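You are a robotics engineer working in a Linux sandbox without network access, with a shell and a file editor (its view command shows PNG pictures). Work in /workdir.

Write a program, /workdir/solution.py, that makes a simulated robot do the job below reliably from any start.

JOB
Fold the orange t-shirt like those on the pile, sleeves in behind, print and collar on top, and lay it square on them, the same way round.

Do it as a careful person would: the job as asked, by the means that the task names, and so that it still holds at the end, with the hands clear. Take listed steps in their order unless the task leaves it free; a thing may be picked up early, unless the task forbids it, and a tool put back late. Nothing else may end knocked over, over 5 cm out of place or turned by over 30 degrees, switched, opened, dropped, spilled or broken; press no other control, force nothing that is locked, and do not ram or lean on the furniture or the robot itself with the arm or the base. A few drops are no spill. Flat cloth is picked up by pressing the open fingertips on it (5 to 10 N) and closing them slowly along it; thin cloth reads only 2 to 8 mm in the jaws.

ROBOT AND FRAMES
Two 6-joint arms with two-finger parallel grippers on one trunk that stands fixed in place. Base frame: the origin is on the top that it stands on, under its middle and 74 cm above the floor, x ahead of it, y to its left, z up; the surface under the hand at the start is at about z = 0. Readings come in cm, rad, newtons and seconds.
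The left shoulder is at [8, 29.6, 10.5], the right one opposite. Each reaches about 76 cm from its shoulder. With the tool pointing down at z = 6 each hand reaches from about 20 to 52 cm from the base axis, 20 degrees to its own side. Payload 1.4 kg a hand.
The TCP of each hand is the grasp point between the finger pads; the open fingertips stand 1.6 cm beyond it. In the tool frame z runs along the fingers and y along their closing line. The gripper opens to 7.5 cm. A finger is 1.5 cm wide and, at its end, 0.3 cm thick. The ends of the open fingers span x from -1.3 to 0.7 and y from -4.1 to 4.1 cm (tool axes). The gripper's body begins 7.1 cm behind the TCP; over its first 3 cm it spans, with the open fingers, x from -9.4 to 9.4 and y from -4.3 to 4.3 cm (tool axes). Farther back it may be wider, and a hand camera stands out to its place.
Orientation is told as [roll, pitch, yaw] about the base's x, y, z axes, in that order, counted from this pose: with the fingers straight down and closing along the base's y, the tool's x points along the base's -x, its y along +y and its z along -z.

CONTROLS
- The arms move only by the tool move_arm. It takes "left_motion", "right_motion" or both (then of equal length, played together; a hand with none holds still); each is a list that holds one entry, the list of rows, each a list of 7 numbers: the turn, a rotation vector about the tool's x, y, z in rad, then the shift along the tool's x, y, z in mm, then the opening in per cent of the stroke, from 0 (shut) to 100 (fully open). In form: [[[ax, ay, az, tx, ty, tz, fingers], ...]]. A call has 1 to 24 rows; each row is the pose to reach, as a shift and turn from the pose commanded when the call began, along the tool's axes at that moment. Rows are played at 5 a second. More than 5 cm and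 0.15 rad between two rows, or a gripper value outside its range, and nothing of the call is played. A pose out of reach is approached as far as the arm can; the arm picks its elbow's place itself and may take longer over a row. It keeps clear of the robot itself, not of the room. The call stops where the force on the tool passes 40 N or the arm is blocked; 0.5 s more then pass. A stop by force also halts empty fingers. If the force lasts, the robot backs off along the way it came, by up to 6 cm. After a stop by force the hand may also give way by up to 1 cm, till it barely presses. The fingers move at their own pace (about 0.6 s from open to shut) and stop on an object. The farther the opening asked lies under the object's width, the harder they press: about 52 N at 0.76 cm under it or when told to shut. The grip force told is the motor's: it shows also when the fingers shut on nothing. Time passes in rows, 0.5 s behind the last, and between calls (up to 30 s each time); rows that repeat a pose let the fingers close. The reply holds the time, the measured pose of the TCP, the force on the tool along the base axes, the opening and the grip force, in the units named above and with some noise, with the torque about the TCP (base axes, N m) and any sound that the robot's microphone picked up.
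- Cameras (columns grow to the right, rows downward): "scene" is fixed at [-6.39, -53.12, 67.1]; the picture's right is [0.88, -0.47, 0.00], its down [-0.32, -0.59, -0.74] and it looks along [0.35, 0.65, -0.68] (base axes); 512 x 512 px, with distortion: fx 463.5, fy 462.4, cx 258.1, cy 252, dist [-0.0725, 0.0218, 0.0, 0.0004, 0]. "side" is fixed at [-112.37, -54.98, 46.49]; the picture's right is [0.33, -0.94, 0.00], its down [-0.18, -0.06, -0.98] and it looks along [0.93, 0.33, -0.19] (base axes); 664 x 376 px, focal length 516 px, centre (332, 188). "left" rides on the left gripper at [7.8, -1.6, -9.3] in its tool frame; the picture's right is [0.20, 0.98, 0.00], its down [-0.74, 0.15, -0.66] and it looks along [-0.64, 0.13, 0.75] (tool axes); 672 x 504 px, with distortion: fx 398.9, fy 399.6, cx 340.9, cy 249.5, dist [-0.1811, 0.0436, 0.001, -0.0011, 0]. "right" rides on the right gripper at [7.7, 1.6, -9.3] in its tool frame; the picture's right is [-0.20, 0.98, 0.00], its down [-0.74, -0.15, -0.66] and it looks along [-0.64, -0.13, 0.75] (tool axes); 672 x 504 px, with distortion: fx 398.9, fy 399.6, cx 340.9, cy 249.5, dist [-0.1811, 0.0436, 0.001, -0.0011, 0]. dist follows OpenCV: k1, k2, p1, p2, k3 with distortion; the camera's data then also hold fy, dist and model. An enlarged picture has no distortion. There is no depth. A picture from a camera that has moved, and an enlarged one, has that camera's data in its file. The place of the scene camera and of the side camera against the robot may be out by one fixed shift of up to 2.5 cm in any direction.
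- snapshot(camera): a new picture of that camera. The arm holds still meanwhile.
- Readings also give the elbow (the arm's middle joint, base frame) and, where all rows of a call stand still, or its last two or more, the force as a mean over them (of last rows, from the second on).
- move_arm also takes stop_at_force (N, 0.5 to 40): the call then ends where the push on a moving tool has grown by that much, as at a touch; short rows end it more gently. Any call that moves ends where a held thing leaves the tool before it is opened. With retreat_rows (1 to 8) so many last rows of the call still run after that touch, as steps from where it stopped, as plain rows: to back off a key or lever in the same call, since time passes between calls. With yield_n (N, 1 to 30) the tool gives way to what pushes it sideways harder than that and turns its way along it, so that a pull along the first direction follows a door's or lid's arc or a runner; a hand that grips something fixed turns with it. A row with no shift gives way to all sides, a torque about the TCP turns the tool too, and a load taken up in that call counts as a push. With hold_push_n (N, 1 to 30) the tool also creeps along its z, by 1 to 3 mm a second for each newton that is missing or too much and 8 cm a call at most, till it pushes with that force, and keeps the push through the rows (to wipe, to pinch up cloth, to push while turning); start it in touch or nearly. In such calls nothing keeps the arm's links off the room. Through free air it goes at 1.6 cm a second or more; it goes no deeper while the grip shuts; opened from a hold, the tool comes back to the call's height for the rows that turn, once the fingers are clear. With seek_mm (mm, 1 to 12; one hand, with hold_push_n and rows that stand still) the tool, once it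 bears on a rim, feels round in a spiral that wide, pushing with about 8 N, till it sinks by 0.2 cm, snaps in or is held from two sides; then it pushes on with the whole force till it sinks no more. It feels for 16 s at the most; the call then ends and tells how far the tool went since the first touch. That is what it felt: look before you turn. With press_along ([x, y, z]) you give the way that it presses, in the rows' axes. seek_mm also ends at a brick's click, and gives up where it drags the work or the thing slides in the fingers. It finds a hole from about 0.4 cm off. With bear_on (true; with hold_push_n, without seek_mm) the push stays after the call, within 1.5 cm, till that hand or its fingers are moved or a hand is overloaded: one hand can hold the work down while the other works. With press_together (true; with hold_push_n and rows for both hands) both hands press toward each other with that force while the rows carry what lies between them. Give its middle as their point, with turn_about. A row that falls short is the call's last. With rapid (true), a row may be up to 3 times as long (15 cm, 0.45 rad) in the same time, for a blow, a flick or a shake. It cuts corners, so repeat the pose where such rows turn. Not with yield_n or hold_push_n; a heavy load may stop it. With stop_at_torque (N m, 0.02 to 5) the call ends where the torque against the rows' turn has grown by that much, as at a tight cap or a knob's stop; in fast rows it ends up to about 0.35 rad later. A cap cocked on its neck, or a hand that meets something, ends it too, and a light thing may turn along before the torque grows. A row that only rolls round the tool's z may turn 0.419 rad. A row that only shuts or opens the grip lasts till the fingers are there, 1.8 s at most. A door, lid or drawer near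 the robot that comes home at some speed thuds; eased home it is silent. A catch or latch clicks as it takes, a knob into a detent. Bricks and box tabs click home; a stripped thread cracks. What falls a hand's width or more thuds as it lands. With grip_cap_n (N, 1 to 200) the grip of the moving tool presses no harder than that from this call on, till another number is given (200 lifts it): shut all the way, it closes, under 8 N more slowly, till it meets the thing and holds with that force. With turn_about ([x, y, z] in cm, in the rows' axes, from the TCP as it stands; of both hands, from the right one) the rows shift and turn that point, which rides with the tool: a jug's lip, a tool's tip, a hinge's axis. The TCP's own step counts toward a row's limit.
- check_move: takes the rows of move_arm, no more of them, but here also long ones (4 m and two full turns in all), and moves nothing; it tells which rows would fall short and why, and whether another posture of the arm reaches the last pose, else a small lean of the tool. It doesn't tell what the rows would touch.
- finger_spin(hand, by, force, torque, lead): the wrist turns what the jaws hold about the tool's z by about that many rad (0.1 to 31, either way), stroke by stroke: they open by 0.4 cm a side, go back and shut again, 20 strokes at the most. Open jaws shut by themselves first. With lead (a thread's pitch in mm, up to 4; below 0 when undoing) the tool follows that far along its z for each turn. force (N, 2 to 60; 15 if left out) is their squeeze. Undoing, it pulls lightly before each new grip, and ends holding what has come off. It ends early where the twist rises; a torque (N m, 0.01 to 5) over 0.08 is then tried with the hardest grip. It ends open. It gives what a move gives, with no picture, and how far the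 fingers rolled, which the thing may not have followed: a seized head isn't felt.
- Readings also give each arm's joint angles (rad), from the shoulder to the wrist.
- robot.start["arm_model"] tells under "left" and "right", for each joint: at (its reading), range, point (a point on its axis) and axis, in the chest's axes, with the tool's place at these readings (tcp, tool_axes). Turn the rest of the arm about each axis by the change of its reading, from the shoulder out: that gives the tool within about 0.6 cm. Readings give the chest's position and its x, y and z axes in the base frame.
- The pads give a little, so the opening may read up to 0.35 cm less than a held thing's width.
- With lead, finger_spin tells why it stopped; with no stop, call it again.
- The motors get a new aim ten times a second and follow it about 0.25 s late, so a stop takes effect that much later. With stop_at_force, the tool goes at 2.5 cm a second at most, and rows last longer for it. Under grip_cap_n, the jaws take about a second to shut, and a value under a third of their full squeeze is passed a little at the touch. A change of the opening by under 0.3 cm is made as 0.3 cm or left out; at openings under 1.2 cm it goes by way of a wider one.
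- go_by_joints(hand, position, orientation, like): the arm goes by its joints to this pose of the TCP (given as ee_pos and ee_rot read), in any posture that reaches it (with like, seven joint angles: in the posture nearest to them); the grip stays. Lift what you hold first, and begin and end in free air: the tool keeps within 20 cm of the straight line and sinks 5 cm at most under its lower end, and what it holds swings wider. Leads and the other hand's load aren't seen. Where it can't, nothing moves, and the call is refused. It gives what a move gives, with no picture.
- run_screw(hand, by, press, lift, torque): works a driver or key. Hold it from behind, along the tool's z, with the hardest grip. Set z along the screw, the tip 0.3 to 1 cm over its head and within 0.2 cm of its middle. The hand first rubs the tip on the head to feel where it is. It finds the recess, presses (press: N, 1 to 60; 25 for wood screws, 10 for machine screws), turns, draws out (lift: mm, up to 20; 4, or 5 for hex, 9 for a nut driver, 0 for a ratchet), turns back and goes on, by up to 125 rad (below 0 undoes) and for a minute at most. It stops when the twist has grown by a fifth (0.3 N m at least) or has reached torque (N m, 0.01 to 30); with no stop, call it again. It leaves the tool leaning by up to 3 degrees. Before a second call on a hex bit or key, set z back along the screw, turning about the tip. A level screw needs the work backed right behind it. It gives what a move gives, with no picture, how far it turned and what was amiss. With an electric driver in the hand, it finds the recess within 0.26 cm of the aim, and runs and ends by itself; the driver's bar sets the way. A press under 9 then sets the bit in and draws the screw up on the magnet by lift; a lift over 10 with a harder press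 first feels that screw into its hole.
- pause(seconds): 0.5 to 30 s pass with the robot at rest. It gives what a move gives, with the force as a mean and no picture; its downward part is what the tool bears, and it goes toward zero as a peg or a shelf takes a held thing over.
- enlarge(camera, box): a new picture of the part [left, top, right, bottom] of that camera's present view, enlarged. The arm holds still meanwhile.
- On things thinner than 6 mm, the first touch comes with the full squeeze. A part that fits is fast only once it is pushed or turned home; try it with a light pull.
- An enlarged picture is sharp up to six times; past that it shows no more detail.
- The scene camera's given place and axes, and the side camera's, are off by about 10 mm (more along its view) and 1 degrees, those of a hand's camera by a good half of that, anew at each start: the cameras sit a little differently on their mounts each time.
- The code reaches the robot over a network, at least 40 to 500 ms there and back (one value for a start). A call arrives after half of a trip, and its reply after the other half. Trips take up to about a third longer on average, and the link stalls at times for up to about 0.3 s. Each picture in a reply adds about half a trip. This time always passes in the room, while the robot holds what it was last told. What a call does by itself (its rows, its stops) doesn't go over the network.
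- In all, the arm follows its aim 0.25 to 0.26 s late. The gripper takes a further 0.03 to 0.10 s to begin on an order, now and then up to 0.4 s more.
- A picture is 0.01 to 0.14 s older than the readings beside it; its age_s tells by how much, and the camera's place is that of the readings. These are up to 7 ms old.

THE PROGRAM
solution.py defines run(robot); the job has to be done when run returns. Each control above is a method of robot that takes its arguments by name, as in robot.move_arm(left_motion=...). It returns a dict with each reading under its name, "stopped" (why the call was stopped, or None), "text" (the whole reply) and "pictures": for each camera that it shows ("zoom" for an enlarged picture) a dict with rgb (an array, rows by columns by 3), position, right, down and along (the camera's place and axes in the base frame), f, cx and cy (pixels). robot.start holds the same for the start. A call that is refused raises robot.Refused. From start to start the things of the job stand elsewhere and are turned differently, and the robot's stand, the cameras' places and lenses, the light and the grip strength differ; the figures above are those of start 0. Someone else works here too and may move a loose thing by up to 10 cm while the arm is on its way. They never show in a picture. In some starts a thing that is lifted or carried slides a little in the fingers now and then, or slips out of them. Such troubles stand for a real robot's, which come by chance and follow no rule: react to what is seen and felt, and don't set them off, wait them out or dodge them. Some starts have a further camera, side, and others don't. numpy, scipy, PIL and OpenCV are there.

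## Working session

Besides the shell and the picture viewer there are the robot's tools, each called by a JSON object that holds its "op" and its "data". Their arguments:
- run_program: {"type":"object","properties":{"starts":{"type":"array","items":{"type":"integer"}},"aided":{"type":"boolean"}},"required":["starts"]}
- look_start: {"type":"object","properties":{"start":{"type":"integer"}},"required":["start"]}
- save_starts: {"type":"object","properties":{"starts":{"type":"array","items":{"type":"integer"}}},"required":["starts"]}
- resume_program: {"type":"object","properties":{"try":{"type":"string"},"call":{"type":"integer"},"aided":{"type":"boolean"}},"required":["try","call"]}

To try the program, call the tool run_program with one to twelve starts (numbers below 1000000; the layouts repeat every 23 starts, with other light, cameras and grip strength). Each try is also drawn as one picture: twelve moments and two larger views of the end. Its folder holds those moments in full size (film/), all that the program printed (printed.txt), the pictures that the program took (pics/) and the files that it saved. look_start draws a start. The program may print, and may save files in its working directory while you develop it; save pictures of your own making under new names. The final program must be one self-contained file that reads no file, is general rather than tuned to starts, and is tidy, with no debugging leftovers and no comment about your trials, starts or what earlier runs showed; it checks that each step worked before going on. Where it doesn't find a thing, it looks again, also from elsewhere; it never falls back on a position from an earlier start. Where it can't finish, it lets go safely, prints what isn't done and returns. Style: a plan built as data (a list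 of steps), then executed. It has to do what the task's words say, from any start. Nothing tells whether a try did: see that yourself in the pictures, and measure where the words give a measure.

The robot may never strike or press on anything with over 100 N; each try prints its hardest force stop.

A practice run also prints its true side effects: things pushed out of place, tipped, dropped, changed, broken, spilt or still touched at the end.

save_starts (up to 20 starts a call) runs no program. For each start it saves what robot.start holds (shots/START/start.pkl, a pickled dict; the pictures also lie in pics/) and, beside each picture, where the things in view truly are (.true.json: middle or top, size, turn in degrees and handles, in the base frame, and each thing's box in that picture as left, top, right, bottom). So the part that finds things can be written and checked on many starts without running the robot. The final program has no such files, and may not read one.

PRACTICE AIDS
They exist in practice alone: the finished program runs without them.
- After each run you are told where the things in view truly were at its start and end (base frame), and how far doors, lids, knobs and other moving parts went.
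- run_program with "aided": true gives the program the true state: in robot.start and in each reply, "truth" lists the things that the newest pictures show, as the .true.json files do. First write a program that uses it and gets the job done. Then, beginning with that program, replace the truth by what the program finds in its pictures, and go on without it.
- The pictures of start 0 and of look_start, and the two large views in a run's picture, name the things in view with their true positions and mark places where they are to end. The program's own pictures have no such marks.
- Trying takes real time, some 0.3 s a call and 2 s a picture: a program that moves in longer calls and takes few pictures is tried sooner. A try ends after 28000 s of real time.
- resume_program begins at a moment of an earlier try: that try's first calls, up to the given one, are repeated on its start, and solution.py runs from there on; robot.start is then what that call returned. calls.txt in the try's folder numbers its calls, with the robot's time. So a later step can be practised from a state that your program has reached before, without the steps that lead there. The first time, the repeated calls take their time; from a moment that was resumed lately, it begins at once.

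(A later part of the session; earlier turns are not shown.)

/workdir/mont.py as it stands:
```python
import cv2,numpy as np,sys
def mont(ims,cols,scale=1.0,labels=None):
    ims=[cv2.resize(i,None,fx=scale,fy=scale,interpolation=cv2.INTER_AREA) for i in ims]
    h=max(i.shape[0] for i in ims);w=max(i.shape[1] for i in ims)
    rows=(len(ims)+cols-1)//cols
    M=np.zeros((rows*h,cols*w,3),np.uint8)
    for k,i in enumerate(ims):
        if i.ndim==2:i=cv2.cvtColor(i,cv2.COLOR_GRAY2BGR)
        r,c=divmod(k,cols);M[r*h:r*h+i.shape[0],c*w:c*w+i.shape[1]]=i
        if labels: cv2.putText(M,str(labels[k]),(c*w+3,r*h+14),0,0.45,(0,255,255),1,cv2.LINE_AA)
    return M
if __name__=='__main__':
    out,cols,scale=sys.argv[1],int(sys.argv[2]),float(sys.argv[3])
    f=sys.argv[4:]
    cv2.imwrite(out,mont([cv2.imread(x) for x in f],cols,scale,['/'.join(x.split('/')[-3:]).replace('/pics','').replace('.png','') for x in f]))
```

View /workdir/v/a1.png

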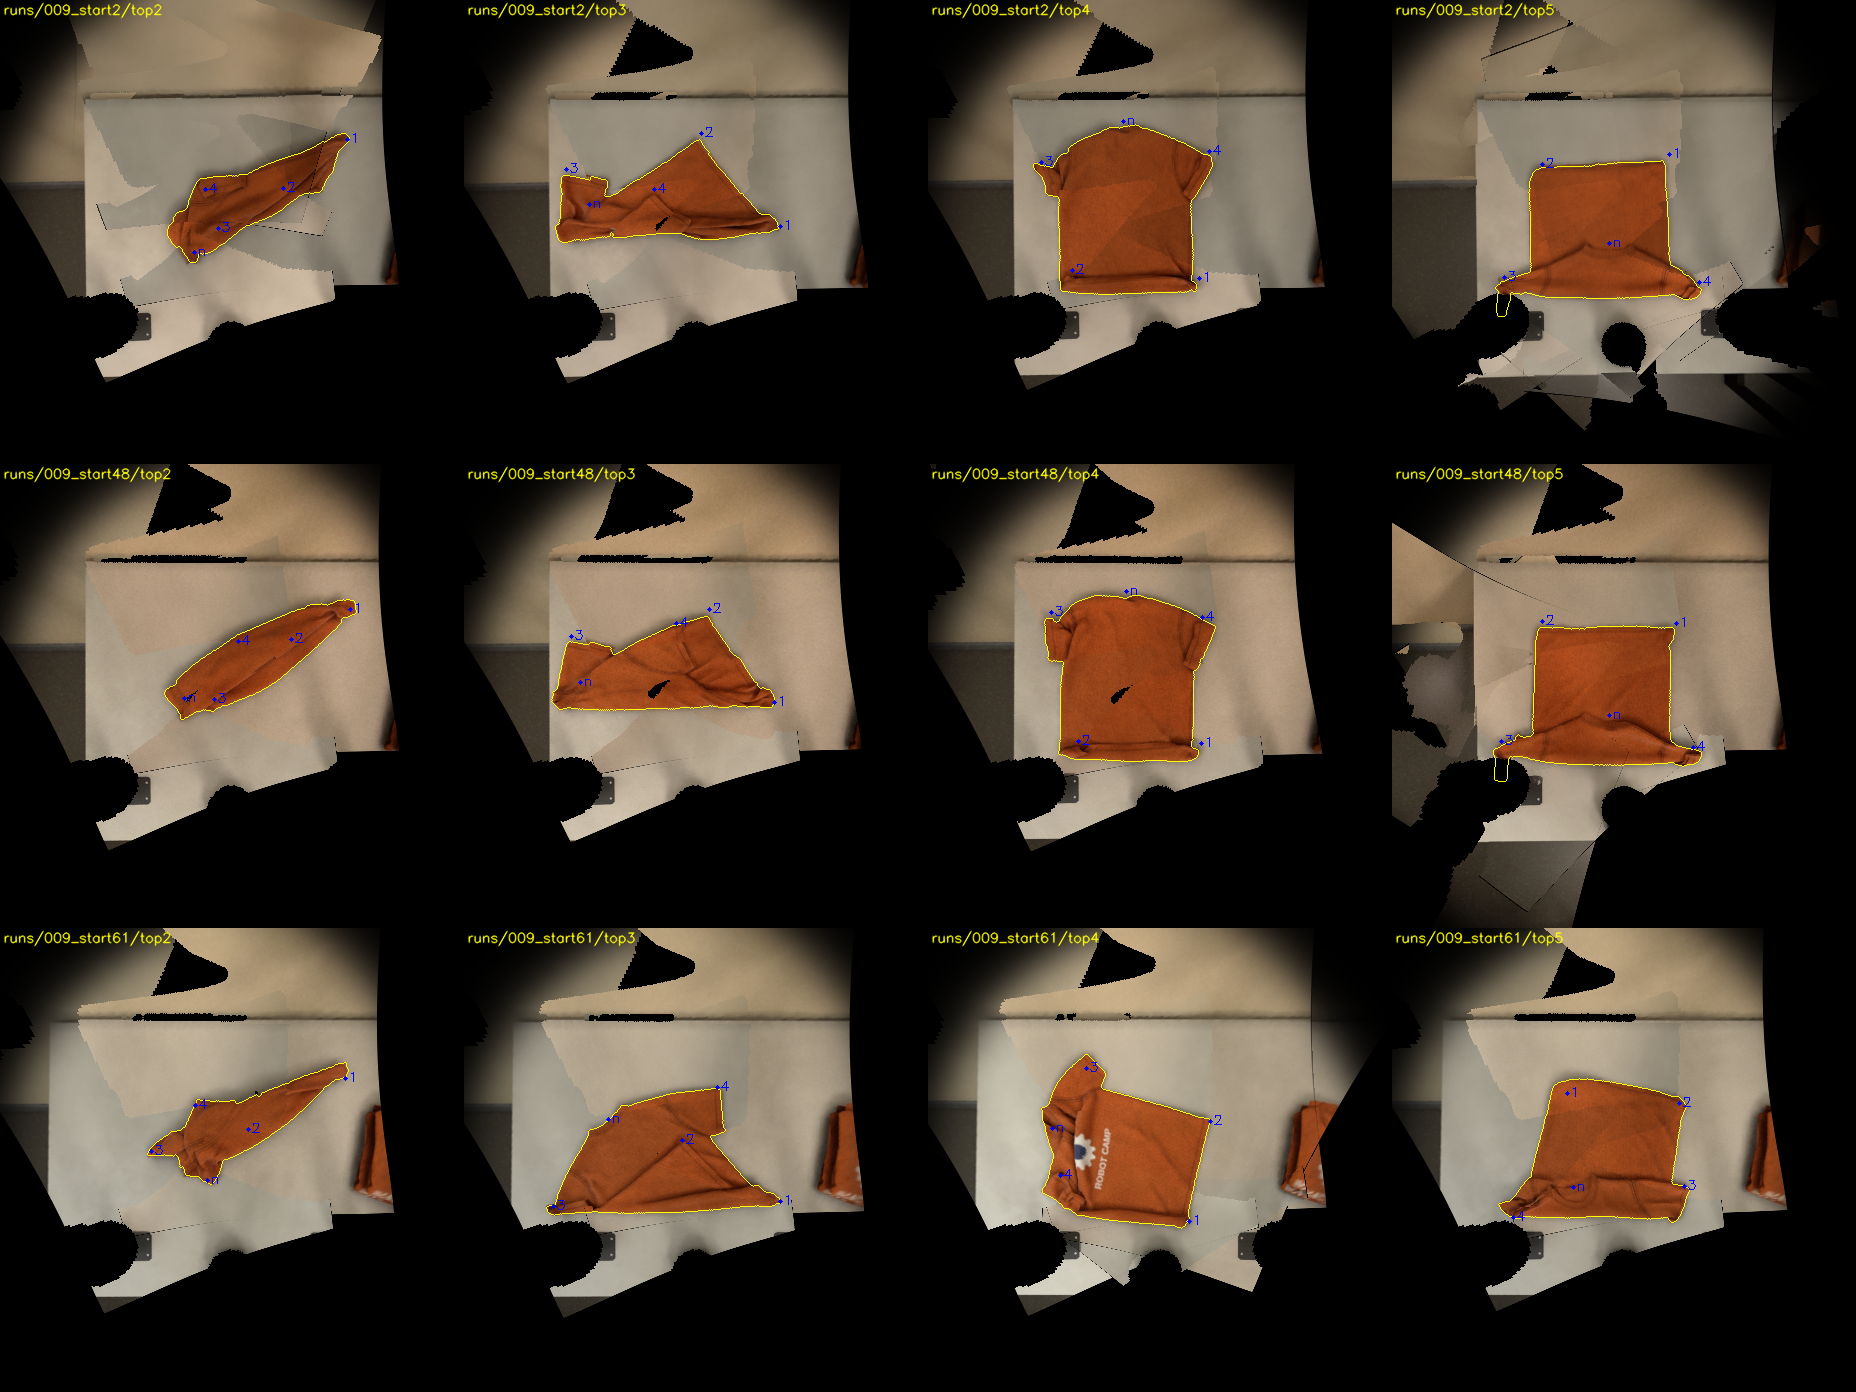

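View /workdir/v/a2.png

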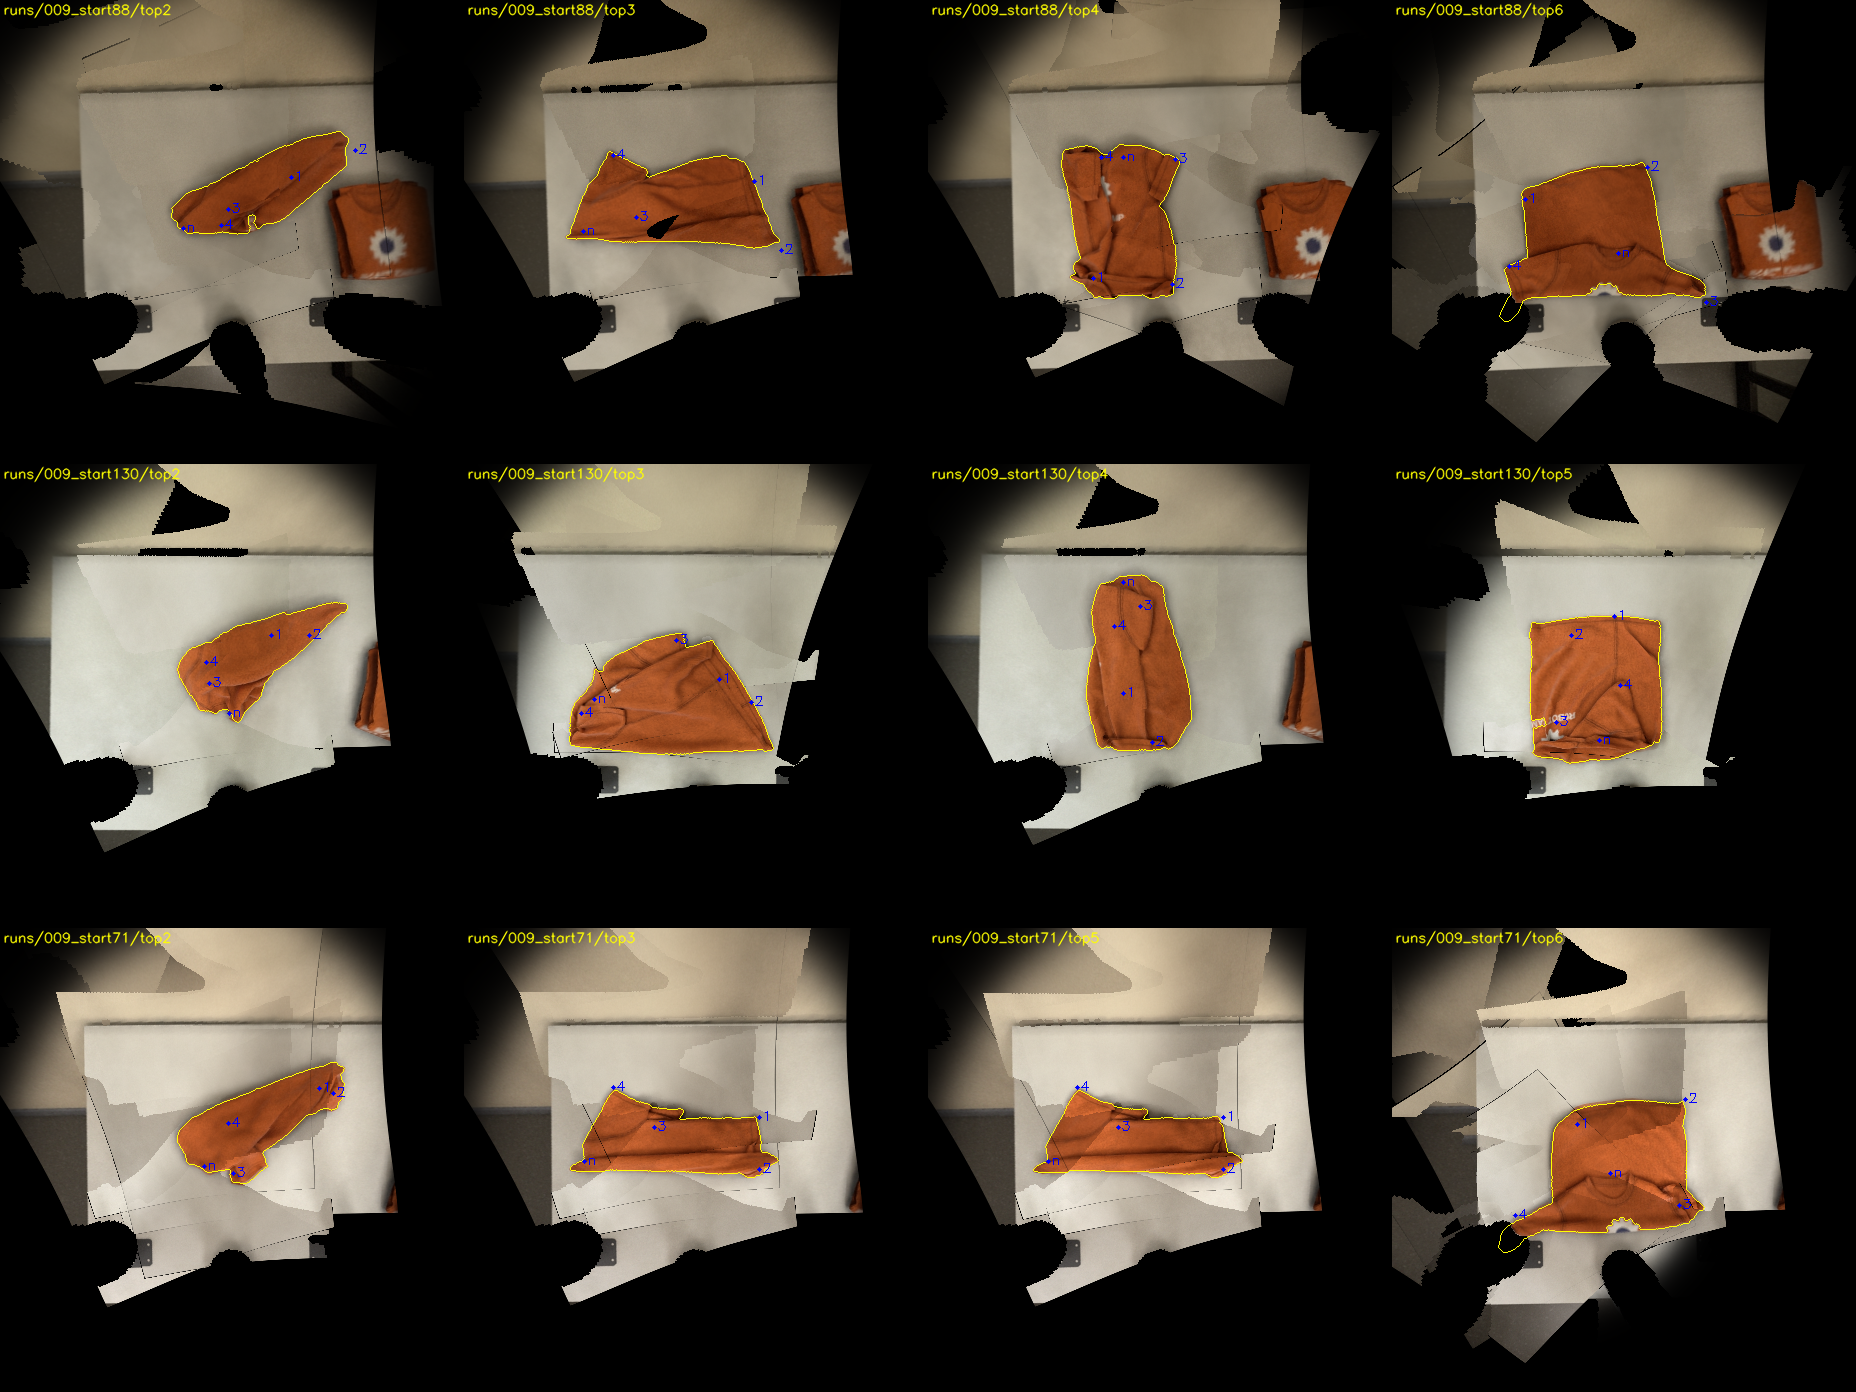

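```bash
cd /workdir && ls runs/009_start2/pics | tr '\n' ' ' | sed 's/[0-9]*_[a-z]*.json//g'; echo; sed -n 70,190p runs/009_start2/dev.txt | grep -v snap | cut -c1-190
```

```text
 000_left.png  000_right.png  000_scene.png  000_side.png  002_scene.png  003_left.png  004_right.png  007_left.png  008_right.png  012_left.png  013_right.png  017_left.png  018_right.png  023_left.png  027_left.png  030_left.png  034_left.png  037_left.png  041_left.png  045_left.png  050_right.png  053_right.png  057_right.png  060_right.png  064_right.png  068_right.png  073_right.png  077_right.png  081_right.png  085_left.png  086_right.png  091_left.png  096_left.png  100_scene.png  108_left.png  109_right.png  112_right.png  117_right.png  121_scene.png  128_left.png  129_right.png  133_left.png  134_right.png  137_left.png  138_right.png  143_left.png  144_right.png  150_scene.png  151_side.png  159_left.png  160_right.png  164_left.png  165_right.png  170_left.png  171_right.png  176_scene.png  177_side.png  185_left.png  186_right.png  189_left.png  190_right.png  195_left.png  196_right.png  201_scene.png  202_side.png  210_left.png  211_right.png  214_left.png  215_right.png  218_left.png  219_right.png 
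#68 look0 move real=81 t=90.7 L8(25.9,2.9,36.2) e(-0.0,-0.4,1.2) F(-3.5,2.0,-5.6) w7.51 R8(22.8,-14.6,29.5) e(1.1,-0.4,0.7) F(2.4,0.7,3.8) w7.51 
#69 look0 paus real=82 t=92.1 
   T (15,1,0) (21,-2,3) (10,7,0) (18,-10,0) (27,10,0) 0.2 8.0
   area 357.25
#72 work move real=86 t=95.7 L9(26.4,7.2,10.7) e(0.5,-1.8,0.1) F(0.1,1.0,2.5) w4.51 
#73 work move real=87 t=96.9 L2(26.7,7.6,5.5) e(0.8,-1.4,-0.1) F(1.7,1.2,3.0) w4.51 
#74 work move real=88 t=97.9 L1(26.8,7.3,5.5) e(0.9,-1.7,-0.1) F(0.0,1.9,2.1) w4.51 
#76 work move real=93 t=99.6 L3(26.7,7.3,1.9) e(0.9,-1.7,0.9) F(2.2,-0.4,9.2) w4.51 
#77 work move real=114 t=103.0 L7(26.4,7.0,1.8) e(0.6,-2.0,1.1) F(1.9,-1.9,9.6) w0.48 
#78 work move real=123 t=104.4 L3(26.9,6.5,10.8) e(1.0,-2.5,0.2) F(-1.2,0.0,-2.2) w0.48 
#80 work move real=141 t=107.2 R7(15.0,-44.3,23.8) e(0.1,-0.4,0.5) F(0.6,0.8,-4.1) w7.51 
#81 work move real=164 t=110.2 L11(39.3,-15.0,55.8) e(-0.7,-1.0,-0.2) F(-4.9,7.5,-10.3) w0.44 
   T (34,-19,13) (38,-14,15) (43,-18,35) (51,-20,34) (42,-16,53) 0.11 57.0
#83 work move real=201 t=115.2 L18(42.0,29.2,5.1) e(2.0,-0.8,0.1) F(-0.4,-0.6,1.9) w0.44 
#84 work move real=209 t=116.3 L1(42.1,29.2,5.1) e(2.1,-0.8,0.1) F(-2.5,0.0,1.1) w3.55 
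#85 work move real=218 t=117.7 L3(41.9,28.7,12.7) e(1.9,-1.3,-0.3) F(-0.8,1.6,-1.3) w3.55 
#86 look1 move real=222 t=121.0 L12(39.2,13.4,40.1) e(-0.1,-0.5,1.4) F(-0.5,-1.4,-1.8) w7.51 R12(30.3,-2.4,38.4) e(0.8,-0.4,0.1) F(-3.9,-0.4,-4.6) w7.51 
#87 look1 paus real=224 t=122.5 
   T (38,-16,0) (39,-10,0) (36,11,0) (46,13,0) (42,31,1) 0.28 5.1
   area 508.625
#90 work move real=228 t=125.5 R6(40.0,-14.0,11.0) e(1.1,0.3,0.4) F(0.7,0.7,0.6) w4.51 
#91 work move real=231 t=126.9 R2(39.9,-14.3,5.7) e(1.0,-0.1,0.1) F(1.3,1.5,2.8) w4.51 
#93 work move real=239 t=129.0 R4(39.8,-14.4,2.1) e(0.9,0.0,1.4) F(0.6,0.7,7.6) w4.51 
#94 work move real=258 t=131.2 R7(40.1,-14.1,1.9) e(1.3,0.5,1.6) F(1.8,0.7,9.9) w0.55 
#95 work move real=270 t=132.5 R3(40.2,-14.2,10.5) e(1.2,0.1,-0.1) F(-0.8,-0.7,-2.4) w0.48 
#97 work move real=289 t=135.3 L8(16.4,44.3,24.6) e(1.5,0.4,1.4) F(0.0,-1.1,2.3) w7.51 
#98 work move real=314 t=138.8 R13(26.1,11.1,62.2) e(1.1,0.1,-1.8) F(-1.3,-3.7,-9.0) w0.3 
   T (27,14,61) (36,13,32) (27,9,9) (33,22,26) (18,15,15) 0.11 62.0
#100 work move real=347 t=143.9 R20(50.2,-27.8,5.4) e(0.2,-0.8,0.4) F(-0.3,0.1,1.9) w0.3 
#101 work move real=353 t=145.1 R1(50.9,-27.8,5.3) e(0.9,-0.8,0.3) F(2.2,0.3,2.1) w3.48 
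#102 work move real=354 t=146.4 R3(51.4,-27.7,12.9) e(1.4,-0.7,-0.1) F(-1.9,0.7,-2.9) w3.48 
#103 look2 move real=357 t=149.0 L8(39.7,13.6,40.2) e(0.4,-0.4,1.5) F(-3.7,-2.5,-5.5) w7.51 R8(30.6,-2.7,39.0) e(1.2,-0.7,0.7) F(4.0,-0.1,4.3) w7.47 
#104 look2 paus real=357 t=150.3 
#107 look2 move real=362 t=153.2 L5(42.0,0.5,36.3) e(-0.5,-0.9,1.9) F(-7.0,3.6,-8.7) w7.51 R5(51.8,-18.1,34.4) e(0.3,-1.5,0.1) F(-6.6,0.2,-6.9) w7.47 
#108 look2 paus real=362 t=154.6 
   T (51,-29,1) (39,-13,0) (29,3,0) (38,6,3) (23,9,3) 0.32 5.5
   area 574.0625
#111 work move real=367 t=158.8 L10(27.9,13.2,10.7) e(1.1,-1.6,0.1) F(5.2,-2.1,1.5) w4.55 R10(51.6,-29.3,10.8) e(0.9,-0.5,0.3) F(1.1,-1.5,1.6) w4.48 
#112 work move real=369 t=159.9 L2(27.8,13.4,5.8) e(1.0,-1.4,0.2) F(1.1,0.7,2.4) w4.55 R2(51.5,-29.7,5.7) e(0.8,-0.9,0.2) F(1.0,-1.0,2.7) w4.48 
#115 work move real=381 t=162.2 L4(28.1,13.4,2.2) e(1.3,-1.7,1.2) F(-0.1,1.1,9.0) w4.55 R4(51.3,-29.7,2.2) e(1.6,-0.9,2.0) F(1.1,-2.1,8.9) w4.48 
#116 work move real=396 t=164.3 L7(28.4,12.8,2.2) e(1.6,-2.4,1.4) F(-0.3,0.0,8.6) w0.37 R7(51.2,-29.0,2.2) e(1.9,-0.2,2.6) F(2.0,0.3,11.5) w0.3 
#117 work move real=407 t=165.7 L3(28.5,12.6,11.3) e(1.7,-2.2,0.7) F(-0.9,0.5,-2.0) w0.37 R3(51.6,-29.3,10.1) e(0.9,-0.6,-0.4) F(-3.1,0.9,-2.1) w0.3 
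#120 work move real=434 t=169.3 L9(40.4,29.6,46.7) e(0.4,-1.3,1.7) F(-3.3,1.0,-6.9) w0.37 R9(40.2,-19.1,45.8) e(0.2,-0.2,0.8) F(-3.8,1.5,-8.5) w0.3 
#121 work move real=443 t=170.6 L2(40.9,32.6,46.8) e(0.9,-2.4,1.8) F(-1.0,-6.2,-0.8) w0.37 R2(40.7,-21.9,45.4) e(0.7,1.1,0.4) F(-0.7,7.5,-7.4) w0.3 
#122 work move real=452 t=171.8 L1(41.7,33.9,46.9) e(1.7,-4.6,1.9) F(-4.5,-12.1,-11.5) w0.41 R1(39.7,-23.7,45.2) e(-0.3,2.8,0.2) F(2.5,10.4,6.8) w0.3 
   span 65 57.74182000446517
#123 work move real=469 t=174.1 L7(41.6,34.1,47.4) e(1.6,-4.4,2.4) F(-3.7,-11.5,-10.6) w0.41 R7(39.7,-23.5,46.4) e(-0.3,3.0,1.4) F(-2.3,7.0,-7.7) w0.3 
   T (41,-23,44) (46,-1,26) (50,31,35) (47,10,42) (40,27,36) 0.21 47.3
#126 work move real=501 t=178.8 L15(30.6,33.1,3.6) e(1.5,-2.0,-0.4) F(2.2,-4.0,0.8) w0.37 R15(29.7,-21.4,3.7) e(0.6,1.7,-0.3) F(5.7,3.8,-0.1) w0.3 
#127 work move real=508 t=179.8 L1(30.5,32.7,3.2) e(1.4,-1.5,-0.2) F(4.5,-2.1,2.1) w0.33 R1(30.1,-20.8,3.4) e(1.0,1.4,-0.1) F(5.7,2.6,1.1) w0.3 
#128 work move real=521 t=181.5 L1(31.1,33.1,3.1) e(2.0,-1.0,-0.4) F(5.3,0.8,0.2) w3.55 R1(30.2,-20.5,3.4) e(1.1,1.6,-0.1) F(0.7,0.1,-0.7) w3.48 
#129 work move real=528 t=182.9 L3(31.8,33.2,11.1) e(2.6,-0.9,-0.4) F(0.8,-1.2,-3.3) w3.55 R3(30.5,-21.8,11.5) e(1.4,0.3,-0.0) F(-0.3,-1.7,-2.9) w3.48 
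#130 look3 move real=530 t=185.5 L8(39.2,13.1,40.3) e(-0.1,-0.8,1.6) F(1.8,1.7,-1.1) w7.44 R8(30.1,-2.7,39.2) e(0.7,-0.7,0.9) F(-2.5,-1.4,-3.7) w7.44 
#131 look3 paus real=531 t=186.8 
   T (29,-21,1) (53,-1,0) (44,32,1) (38,10,1) (35,26,0) 0.47 3.7
   area 815.6875
#134 work move real=536 t=191.6 L12(50.9,-1.8,11.6) e(1.0,-1.8,1.3) F(-8.5,4.3,-3.0) w4.44 R12(30.3,-20.0,10.7) e(1.0,-0.2,0.0) F(0.8,1.3,2.8) w4.44 
#135 work move real=536 t=192.9 L2(50.9,-1.7,6.8) e(1.0,-1.7,1.4) F(1.0,0.7,3.4) w4.44 R2(30.1,-20.1,5.5) e(0.8,-0.3,-0.1) F(0.1,0.5,2.2) w4.44 
#136 work move real=537 t=193.8 L1(51.1,-1.6,6.8) e(1.2,-1.7,1.4) F(-12.7,6.9,-2.9) w4.44 R1(30.2,-19.8,5.5) e(0.9,0.0,-0.1) F(-5.2,-0.6,-1.9) w4.44 
#139 work move real=544 t=196.1 L4(50.7,-1.5,2.6) e(1.7,-2.3,3.0) F(8.5,-1.9,11.5) w4.44 R4(30.1,-19.7,1.9) e(0.8,0.3,0.8) F(0.1,-0.4,10.6) w4.44 
#140 work move real=559 t=198.5 L7(50.4,-1.6,2.5) e(1.7,-2.8,3.9) F(3.7,-2.3,10.9) w0.3 R7(30.4,-19.0,1.9) e(1.2,1.0,1.1) F(1.6,0.2,12.2) w0.26 
#141 work move real=569 t=200.0 L4(51.0,-1.4,9.3) e(1.1,-1.4,-1.1) F(4.9,-3.5,-2.8) w0.3 R4(30.8,-19.1,10.8) e(1.5,0.7,0.2) F(-0.8,0.8,-2.4) w0.26 
#144 work move real=599 t=204.3 L13(39.6,19.2,56.4) e(-0.4,-1.1,0.4) F(1.0,-2.0,6.5) w0.3 R13(40.4,-8.9,57.0) e(0.4,-0.7,1.0) F(-4.5,-1.7,-7.9) w0.26 
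#145 work move real=607 t=205.6 L2(39.7,22.5,57.0) e(-0.3,-2.5,1.0) F(2.8,-7.0,6.6) w0.3 R2(40.8,-12.0,55.6) e(0.8,1.0,-0.4) F(2.6,7.2,9.0) w0.26 
   span 38 34.445222673220044
#146 work move real=619 t=207.7 L7(39.3,22.6,57.2) e(-0.7,-2.4,1.2) F(-1.9,-3.8,-6.3) w0.33 R7(40.5,-12.5,56.0) e(0.5,0.5,0.0) F(-2.1,3.7,-6.6) w0.26 
   T (41,-12,54) (42,22,56) (42,24,18) (42,-12,18) (44,8,11) 0.11 57.8
#149 work move real=656 t=213.2 L19(16.8,21.4,3.5) e(1.8,-2.1,-0.5) F(0.6,-0.9,2.8) w0.3 R19(15.4,-9.5,4.0) e(0.4,2.0,0.1) F(0.2,0.3,2.2) w0.26 
#150 work move real=663 t=214.2 L1(16.2,20.5,3.1) e(1.2,-2.0,-0.4) F(-2.7,0.8,0.3) w0.3 R1(15.2,-9.0,3.5) e(0.2,1.5,-0.0) F(-0.5,-0.9,1.1) w0.26 
#151 work move real=671 t=215.4 L1(16.2,20.5,3.0) e(1.2,-2.0,-0.4) F(-1.0,1.7,0.2) w3.51 R1(15.5,-9.1,3.3) e(0.5,1.4,-0.2) F(-1.2,-2.3,1.9) w3.48 
#152 work move real=678 t=216.7 L3(16.7,20.9,11.6) e(1.7,-1.5,0.1) F(0.0,2.5,-2.8) w3.51 R3(15.7,-9.1,11.2) e(0.7,1.4,-0.3) F(-1.3,-1.0,-3.7) w3.48 
#153 look4 move real=682 t=220.4 L14(39.8,13.7,39.8) e(0.5,-0.2,1.1) F(-4.0,-1.6,-6.8) w7.47 R14(30.0,-2.6,39.2) e(0.6,-0.6,1.0) F(-5.4,-0.5,-6.4) w7.51 
#154 look4 paus real=683 t=221.8 
   T (16,-10,4) (18,22,1) (45,29,0) (48,-13,2) (56,9,0) 0.76 4.1
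   area 1401.75
#157 work move real=688 t=225.6 L10(45.5,27.6,10.9) e(1.6,-1.1,0.3) F(0.3,1.1,1.7) w4.48 R10(47.5,-11.3,11.0) e(1.0,0.0,0.4) F(-11.4,-3.9,-6.2) w4.51 
#158 work move real=689 t=226.9 L2(45.6,27.8,5.6) e(1.8,-0.9,-0.0) F(-2.5,-1.1,1.1) w4.48 R2(47.6,-11.7,5.7) e(1.2,-0.3,0.1) F(1.6,0.3,2.5) w4.51 
#161 work move real=696 t=229.2 L4(45.7,27.8,1.9) e(2.0,-0.8,1.2) F(2.6,-1.3,7.7) w4.48 R4(47.5,-11.8,1.8) e(1.4,-0.3,1.4) F(3.3,0.8,8.9) w4.51 
#162 work move real=710 t=231.4 L7(45.4,27.5,1.8) e(1.8,-1.0,1.6) F(5.8,-1.6,12.3) w0.52 R7(47.2,-11.3,1.8) e(1.2,0.2,1.9) F(7.5,3.2,12.3) w0.41 
#163 work move real=721 t=232.7 L3(46.0,28.1,10.6) e(2.1,-0.7,-0.0) F(-0.8,0.7,-1.7) w0.48 R3(48.1,-11.0,9.3) e(1.6,0.4,-1.3) F(0.6,0.5,-2.4) w0.37 
#166 work move real=750 t=236.7 L11(40.0,25.1,57.8) e(-0.0,-0.9,1.8) F(-2.0,2.9,-8.3) w0.48 R11(40.5,-14.3,55.8) e(0.4,-0.2,-0.2) F(1.6,2.1,6.8) w0.37 
#167 work move real=758 t=237.7 L1(40.6,28.4,58.0) e(0.6,-1.2,2.0) F(-1.7,-1.1,-7.7) w0.48 R1(40.6,-17.6,56.4) e(0.6,0.0,0.4) F(1.4,4.0,8.0) w0.37 
#168 work move real=765 t=238.9 L2(40.8,30.9,57.9) e(0.8,-2.2,1.9) F(0.1,-6.6,0.8) w0.48 R2(40.6,-19.4,55.8) e(0.6,1.7,-0.2) F(1.4,7.7,7.4) w0.37 
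   span 54.181775688785386 50.3091018526404
#169 work move real=777 t=241.0 L7(41.0,30.6,57.6) e(1.0,-2.5,1.6) F(-1.7,-4.5,-4.9) w0.48 R7(40.8,-19.6,56.2) e(0.8,1.5,0.2) F(-2.1,0.7,-5.4) w0.37 
   T (41,-9,19) (43,23,22) (44,32,54) (40,-20,55) (38,4,56) 0.17 58.6
```

```bash
cd /workdir && P=runs/009_start2/pics; python3 mont.py v/a3.png 4 0.9 $P/100_scene.png $P/121_scene.png $P/150_scene.png $P/176_scene.png $P/201_scene.png $P/185_left.png $P/186_right.png $P/170_left.png; python3 - <<'E'
import cv2
a=[cv2.imread(f'/workdir/runs/009_start{s}/top{n}.png')[100:330,70:340] for s,n in ((2,4),(48,4),(61,4),(88,6))]
import numpy as np
im=np.vstack([np.hstack(a[:2]),np.hstack(a[2:])]); cv2.imwrite('/workdir/v/a4.png',cv2.resize(im,None,fx=2.6,fy=2.6,interpolation=cv2.INTER_CUBIC))
E
```

```text
(no output)
```

View /workdir/v/a3.png

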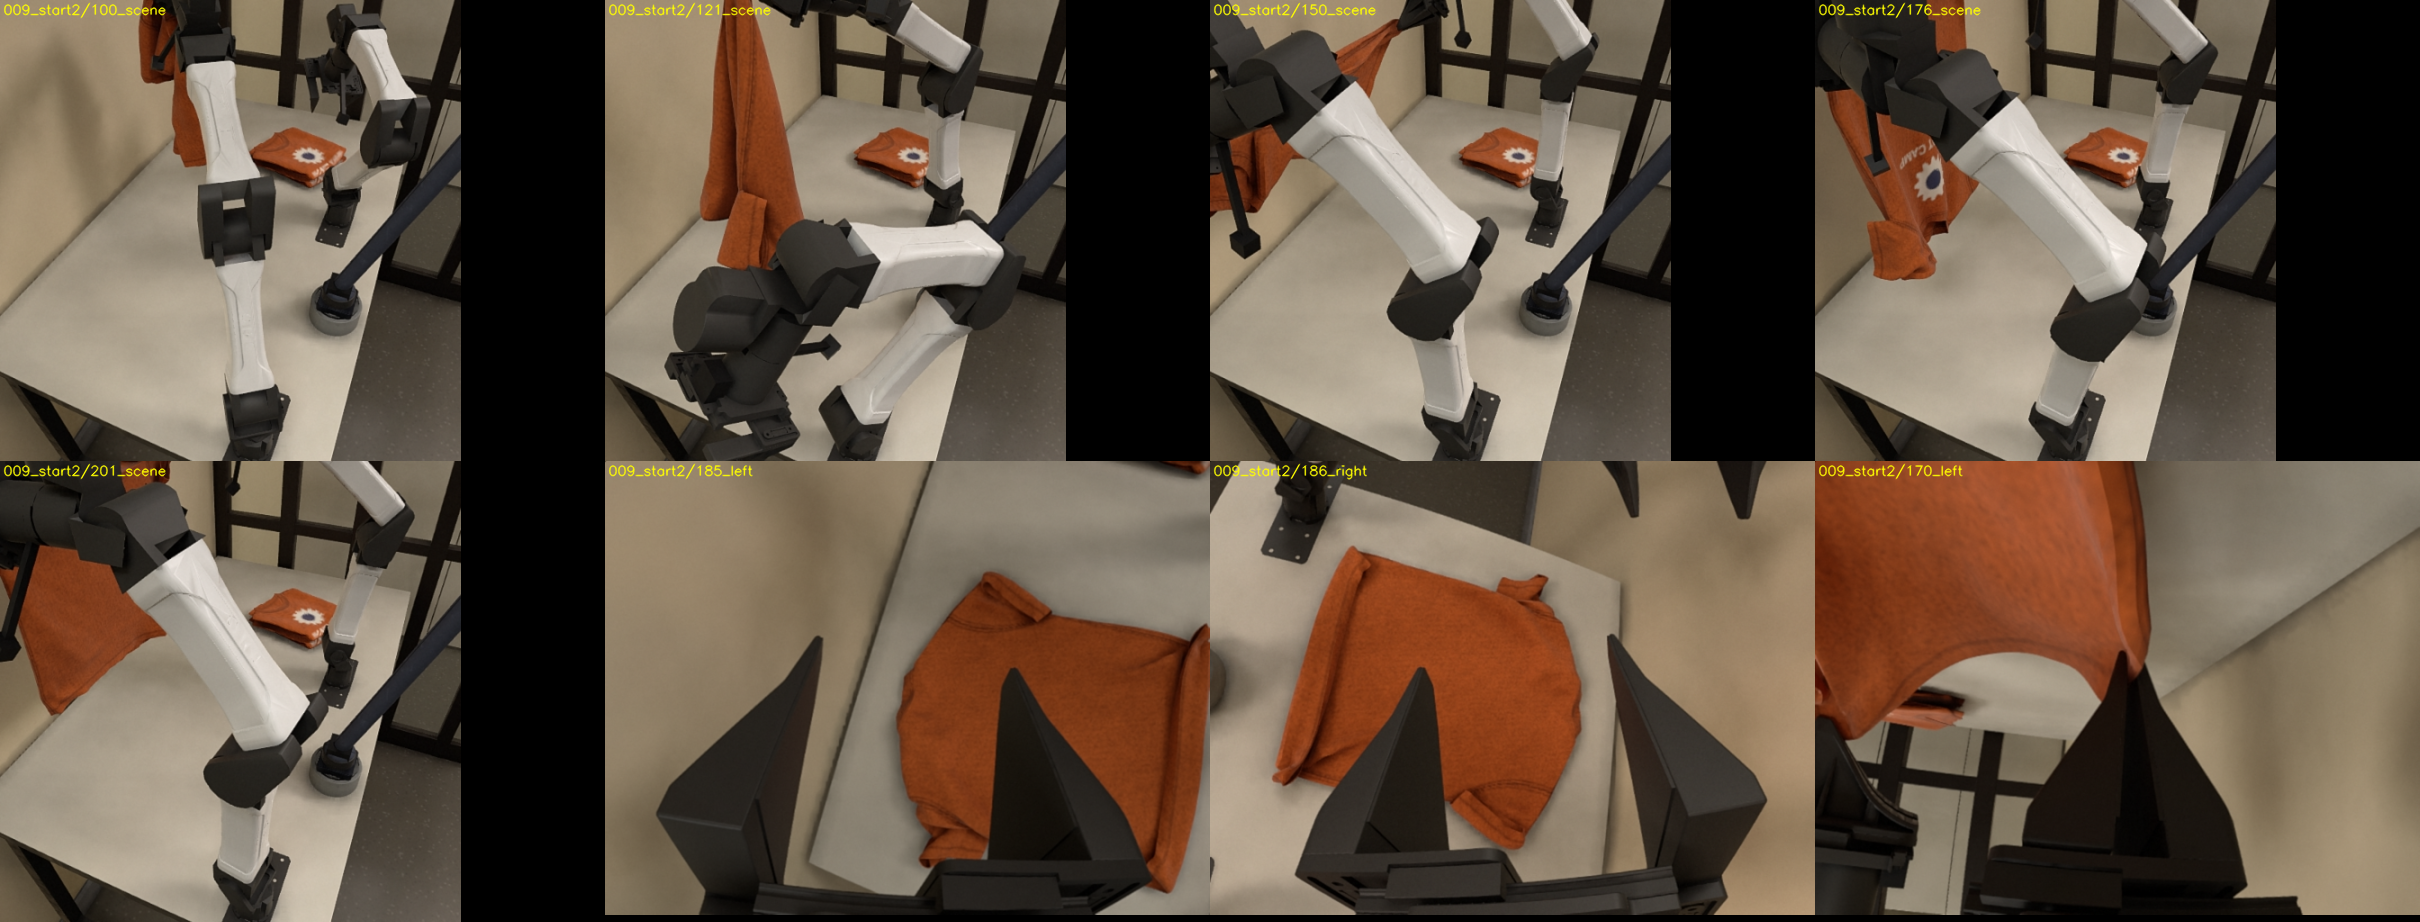

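```bash
cd /workdir && python3 - <<'E'
import re
for s in (2,88,71,27,96,61,48,130):
    L=[l for l in open(f'runs/009_start{s}/dev.txt') if ' move ' in l]
    out=[]
    for a,b in zip(L,L[1:]):
        wa=[float(x) for x in re.findall(r' w([\d.]+)',a)]; wb=[float(x) for x in re.findall(r' w([\d.]+)',b)]
        if 4.2<wa[0]<4.8 and wb[0]<4:
            g=lambda l,k: float(re.search(k+r'=([\d.]+)',l).group(1))
            out.append("%s %.0f/%.1f%s"%(wb,g(b,'real')-g(a,'real'),g(b,' t')-g(a,' t'),' STOP' if 'stopped' in b else ''))
    print(s,*out)
E
grep -B3 "FAIL" runs/009_start71/dev.txt | cut -c1-420 | head -5;  grep -B2 "FAIL" runs/009_start96/dev.txt | cut -c1-420 | head -4; grep -B4 "FAIL" runs/009_start88/dev.txt | cut -c1-300; tail -22 runs/009_start1/dev.txt | cut -c1-200; grep -n "" runs/009_start2/calls.txt | sed -n 144,152p | cut -c1-150
```

```text
2 [0.48] 21/3.4 [0.55] 19/2.2 [0.37, 0.3] 15/2.1 [0.3, 0.26] 15/2.4 [0.52, 0.41] 14/2.2
88 [0.66] 16/2.2 [0.59] 17/2.3 [0.28, 0.59] 14/2.2 [0.49, 0.63] 13/2.3 [0.73, 0.66] 20/2.3 [0.73, 0.53] 25/2.3
71 [0.66] 13/2.2 [0.49] 15/2.2 [0.42, 0.59] 15/2.2 [0.45, 0.42] 22/2.3
27 [0.42] 16/1.9 [0.23] 12/1.6 [0.34, 0.21] 12/1.5 [0.34, 0.29] 15/2.0
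96 [0.6] 42/6.0 [0.48] 41/5.9 [0.36, 0.28] 33/4.5 [0.4, 0.46] 25/2.5
61 [0.55] 28/6.1 [0.38] 68/10.7 [0.25, 0.23] 17/1.8 [0.33, 0.3] 57/6.3 [0.33, 0.4] 47/6.8
48 [0.47] 12/2.3 [0.4] 46/6.3 [0.47, 0.22] 56/6.1 [0.32, 0.25] 13/2.0 [0.32, 0.5] 51/6.2
130 [0.45] 42/6.3 [0.35] 53/7.1 [0.36, 0.35] 45/6.4 [0.24, 0.25] 33/6.3 [0.42, 0.39] 49/6.5
#142 work move real=555 t=204.4 R6(37.4,-13.7,9.8) e(0.5,0.2,-0.7) F(7.2,3.7,0.3) w4.44 
#143 work move real=557 t=207.4 L12(15.4,-11.6,18.3) e(-9.8,4.3,7.9) F(-1.8,9.7,-6.2) w5.0  left hand out of reach, approached as far as the arm can: row 10 (row 10: the arm would meet the other arm; short by 2.3 cm and 0.052 rad)
#144 work go_b real=558 t=208.4 
FAIL step4 a pose was out of reach
--
#140 work move real=568 t=237.9 L10(28.6,-5.4,13.2) e(-0.7,0.4,2.6) F(-4.7,8.1,-3.0) w4.82 R10(19.9,-10.5,12.7) e(1.0,-0.0,2.2) F(3.4,0.6,3.0) w4.76  left hand out of reach, approached as far as the arm can: row 9 (row 9: the arm would meet the other arm; short by 1.2 cm and 0.192 rad)
#141 work go_b real=569 t=239.1 
FAIL step4 a pose was out of reach
--
#172 work move real=796 t=266.5 L11(39.6,15.1,53.5) e(-0.4,-1.9,-2.5) F(2.7,-4.6,6.7) w0.66 R11(41.5,-5.5,51.5) e(1.5,-0.5,-4.5) F(3.0,5.6,9.0) w0.56 
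#173 work move real=813 t=269.0 L4(40.2,24.8,54.9) e(0.2,-2.2,-1.1) F(-0.8,-0.8,0.3) w0.66 R4(40.8,-15.7,53.3) e(0.8,-0.7,-2.7) F(-0.8,-0.8,0.0) w0.0 stopped in row 4 (right hand): the held thing left the tool; the commanded pose is now the measured one
#174 work go_b real=819 t=270.1 
#175 work go_b real=825 t=271.2 
FAIL step5 stopped in row 4 (right hand): the held thing left the tool; the commanded pose is now the measured one
#59 survey paus real=59 t=58.6 
#60 survey snap real=60 
Traceback (most recent call last):
  File "solution.py", line 1137, in run
    else: go(r, arms, Eyes(r, arms))
          ~~^^^^^^^^^^^^^^^^^^^^^^^^
  File "solution.py", line 1140, in go
    r.tag = "survey"; middle, views = survey(arms, eyes); room = arms.room; p = room.pile
                                      ~~~~~~^^^^^^^^^^^^
  File "solution.py", line 987, in survey
    views += eyes.look_around(nearest_hand(spot), ring(spot, 18.0), 2, 46.0)
             ~~~~~~~~~~~~~~~~^^^^^^^^^^^^^^^^^^^^^^^^^^^^^^^^^^^^^^^^^^^^^^^
  File "solution.py", line 906, in look_around
    views.append(self.visit(hand, chosen.pop(), points))
                 ~~~~~~~~~~^^^^^^^^^^^^^^^^^^^^^^^^^^^^
  File "solution.py", line 890, in visit
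    self.arms.travel({hand: joints}, {hand: STROKE})
    ~~~~~~~~~~~~~~~~^^^^^^^^^^^^^^^^^^^^^^^^^^^^^^^^
  File "solution.py", line 371, in travel
    raise Failure("there is no clear way for the arm")
<run_path>.Failure: there is no clear way for the arm

144:144 204.3 s move_arm
145:145 205.6 s move_arm
146:146 207.7 s move_arm
147:147 207.9 s snapshot
148:148 208.3 s snapshot
149:149 213.2 s move_arm
150:150 214.2 s move_arm
151:151 215.4 s move_arm
152:152 216.7 s move_arm
```

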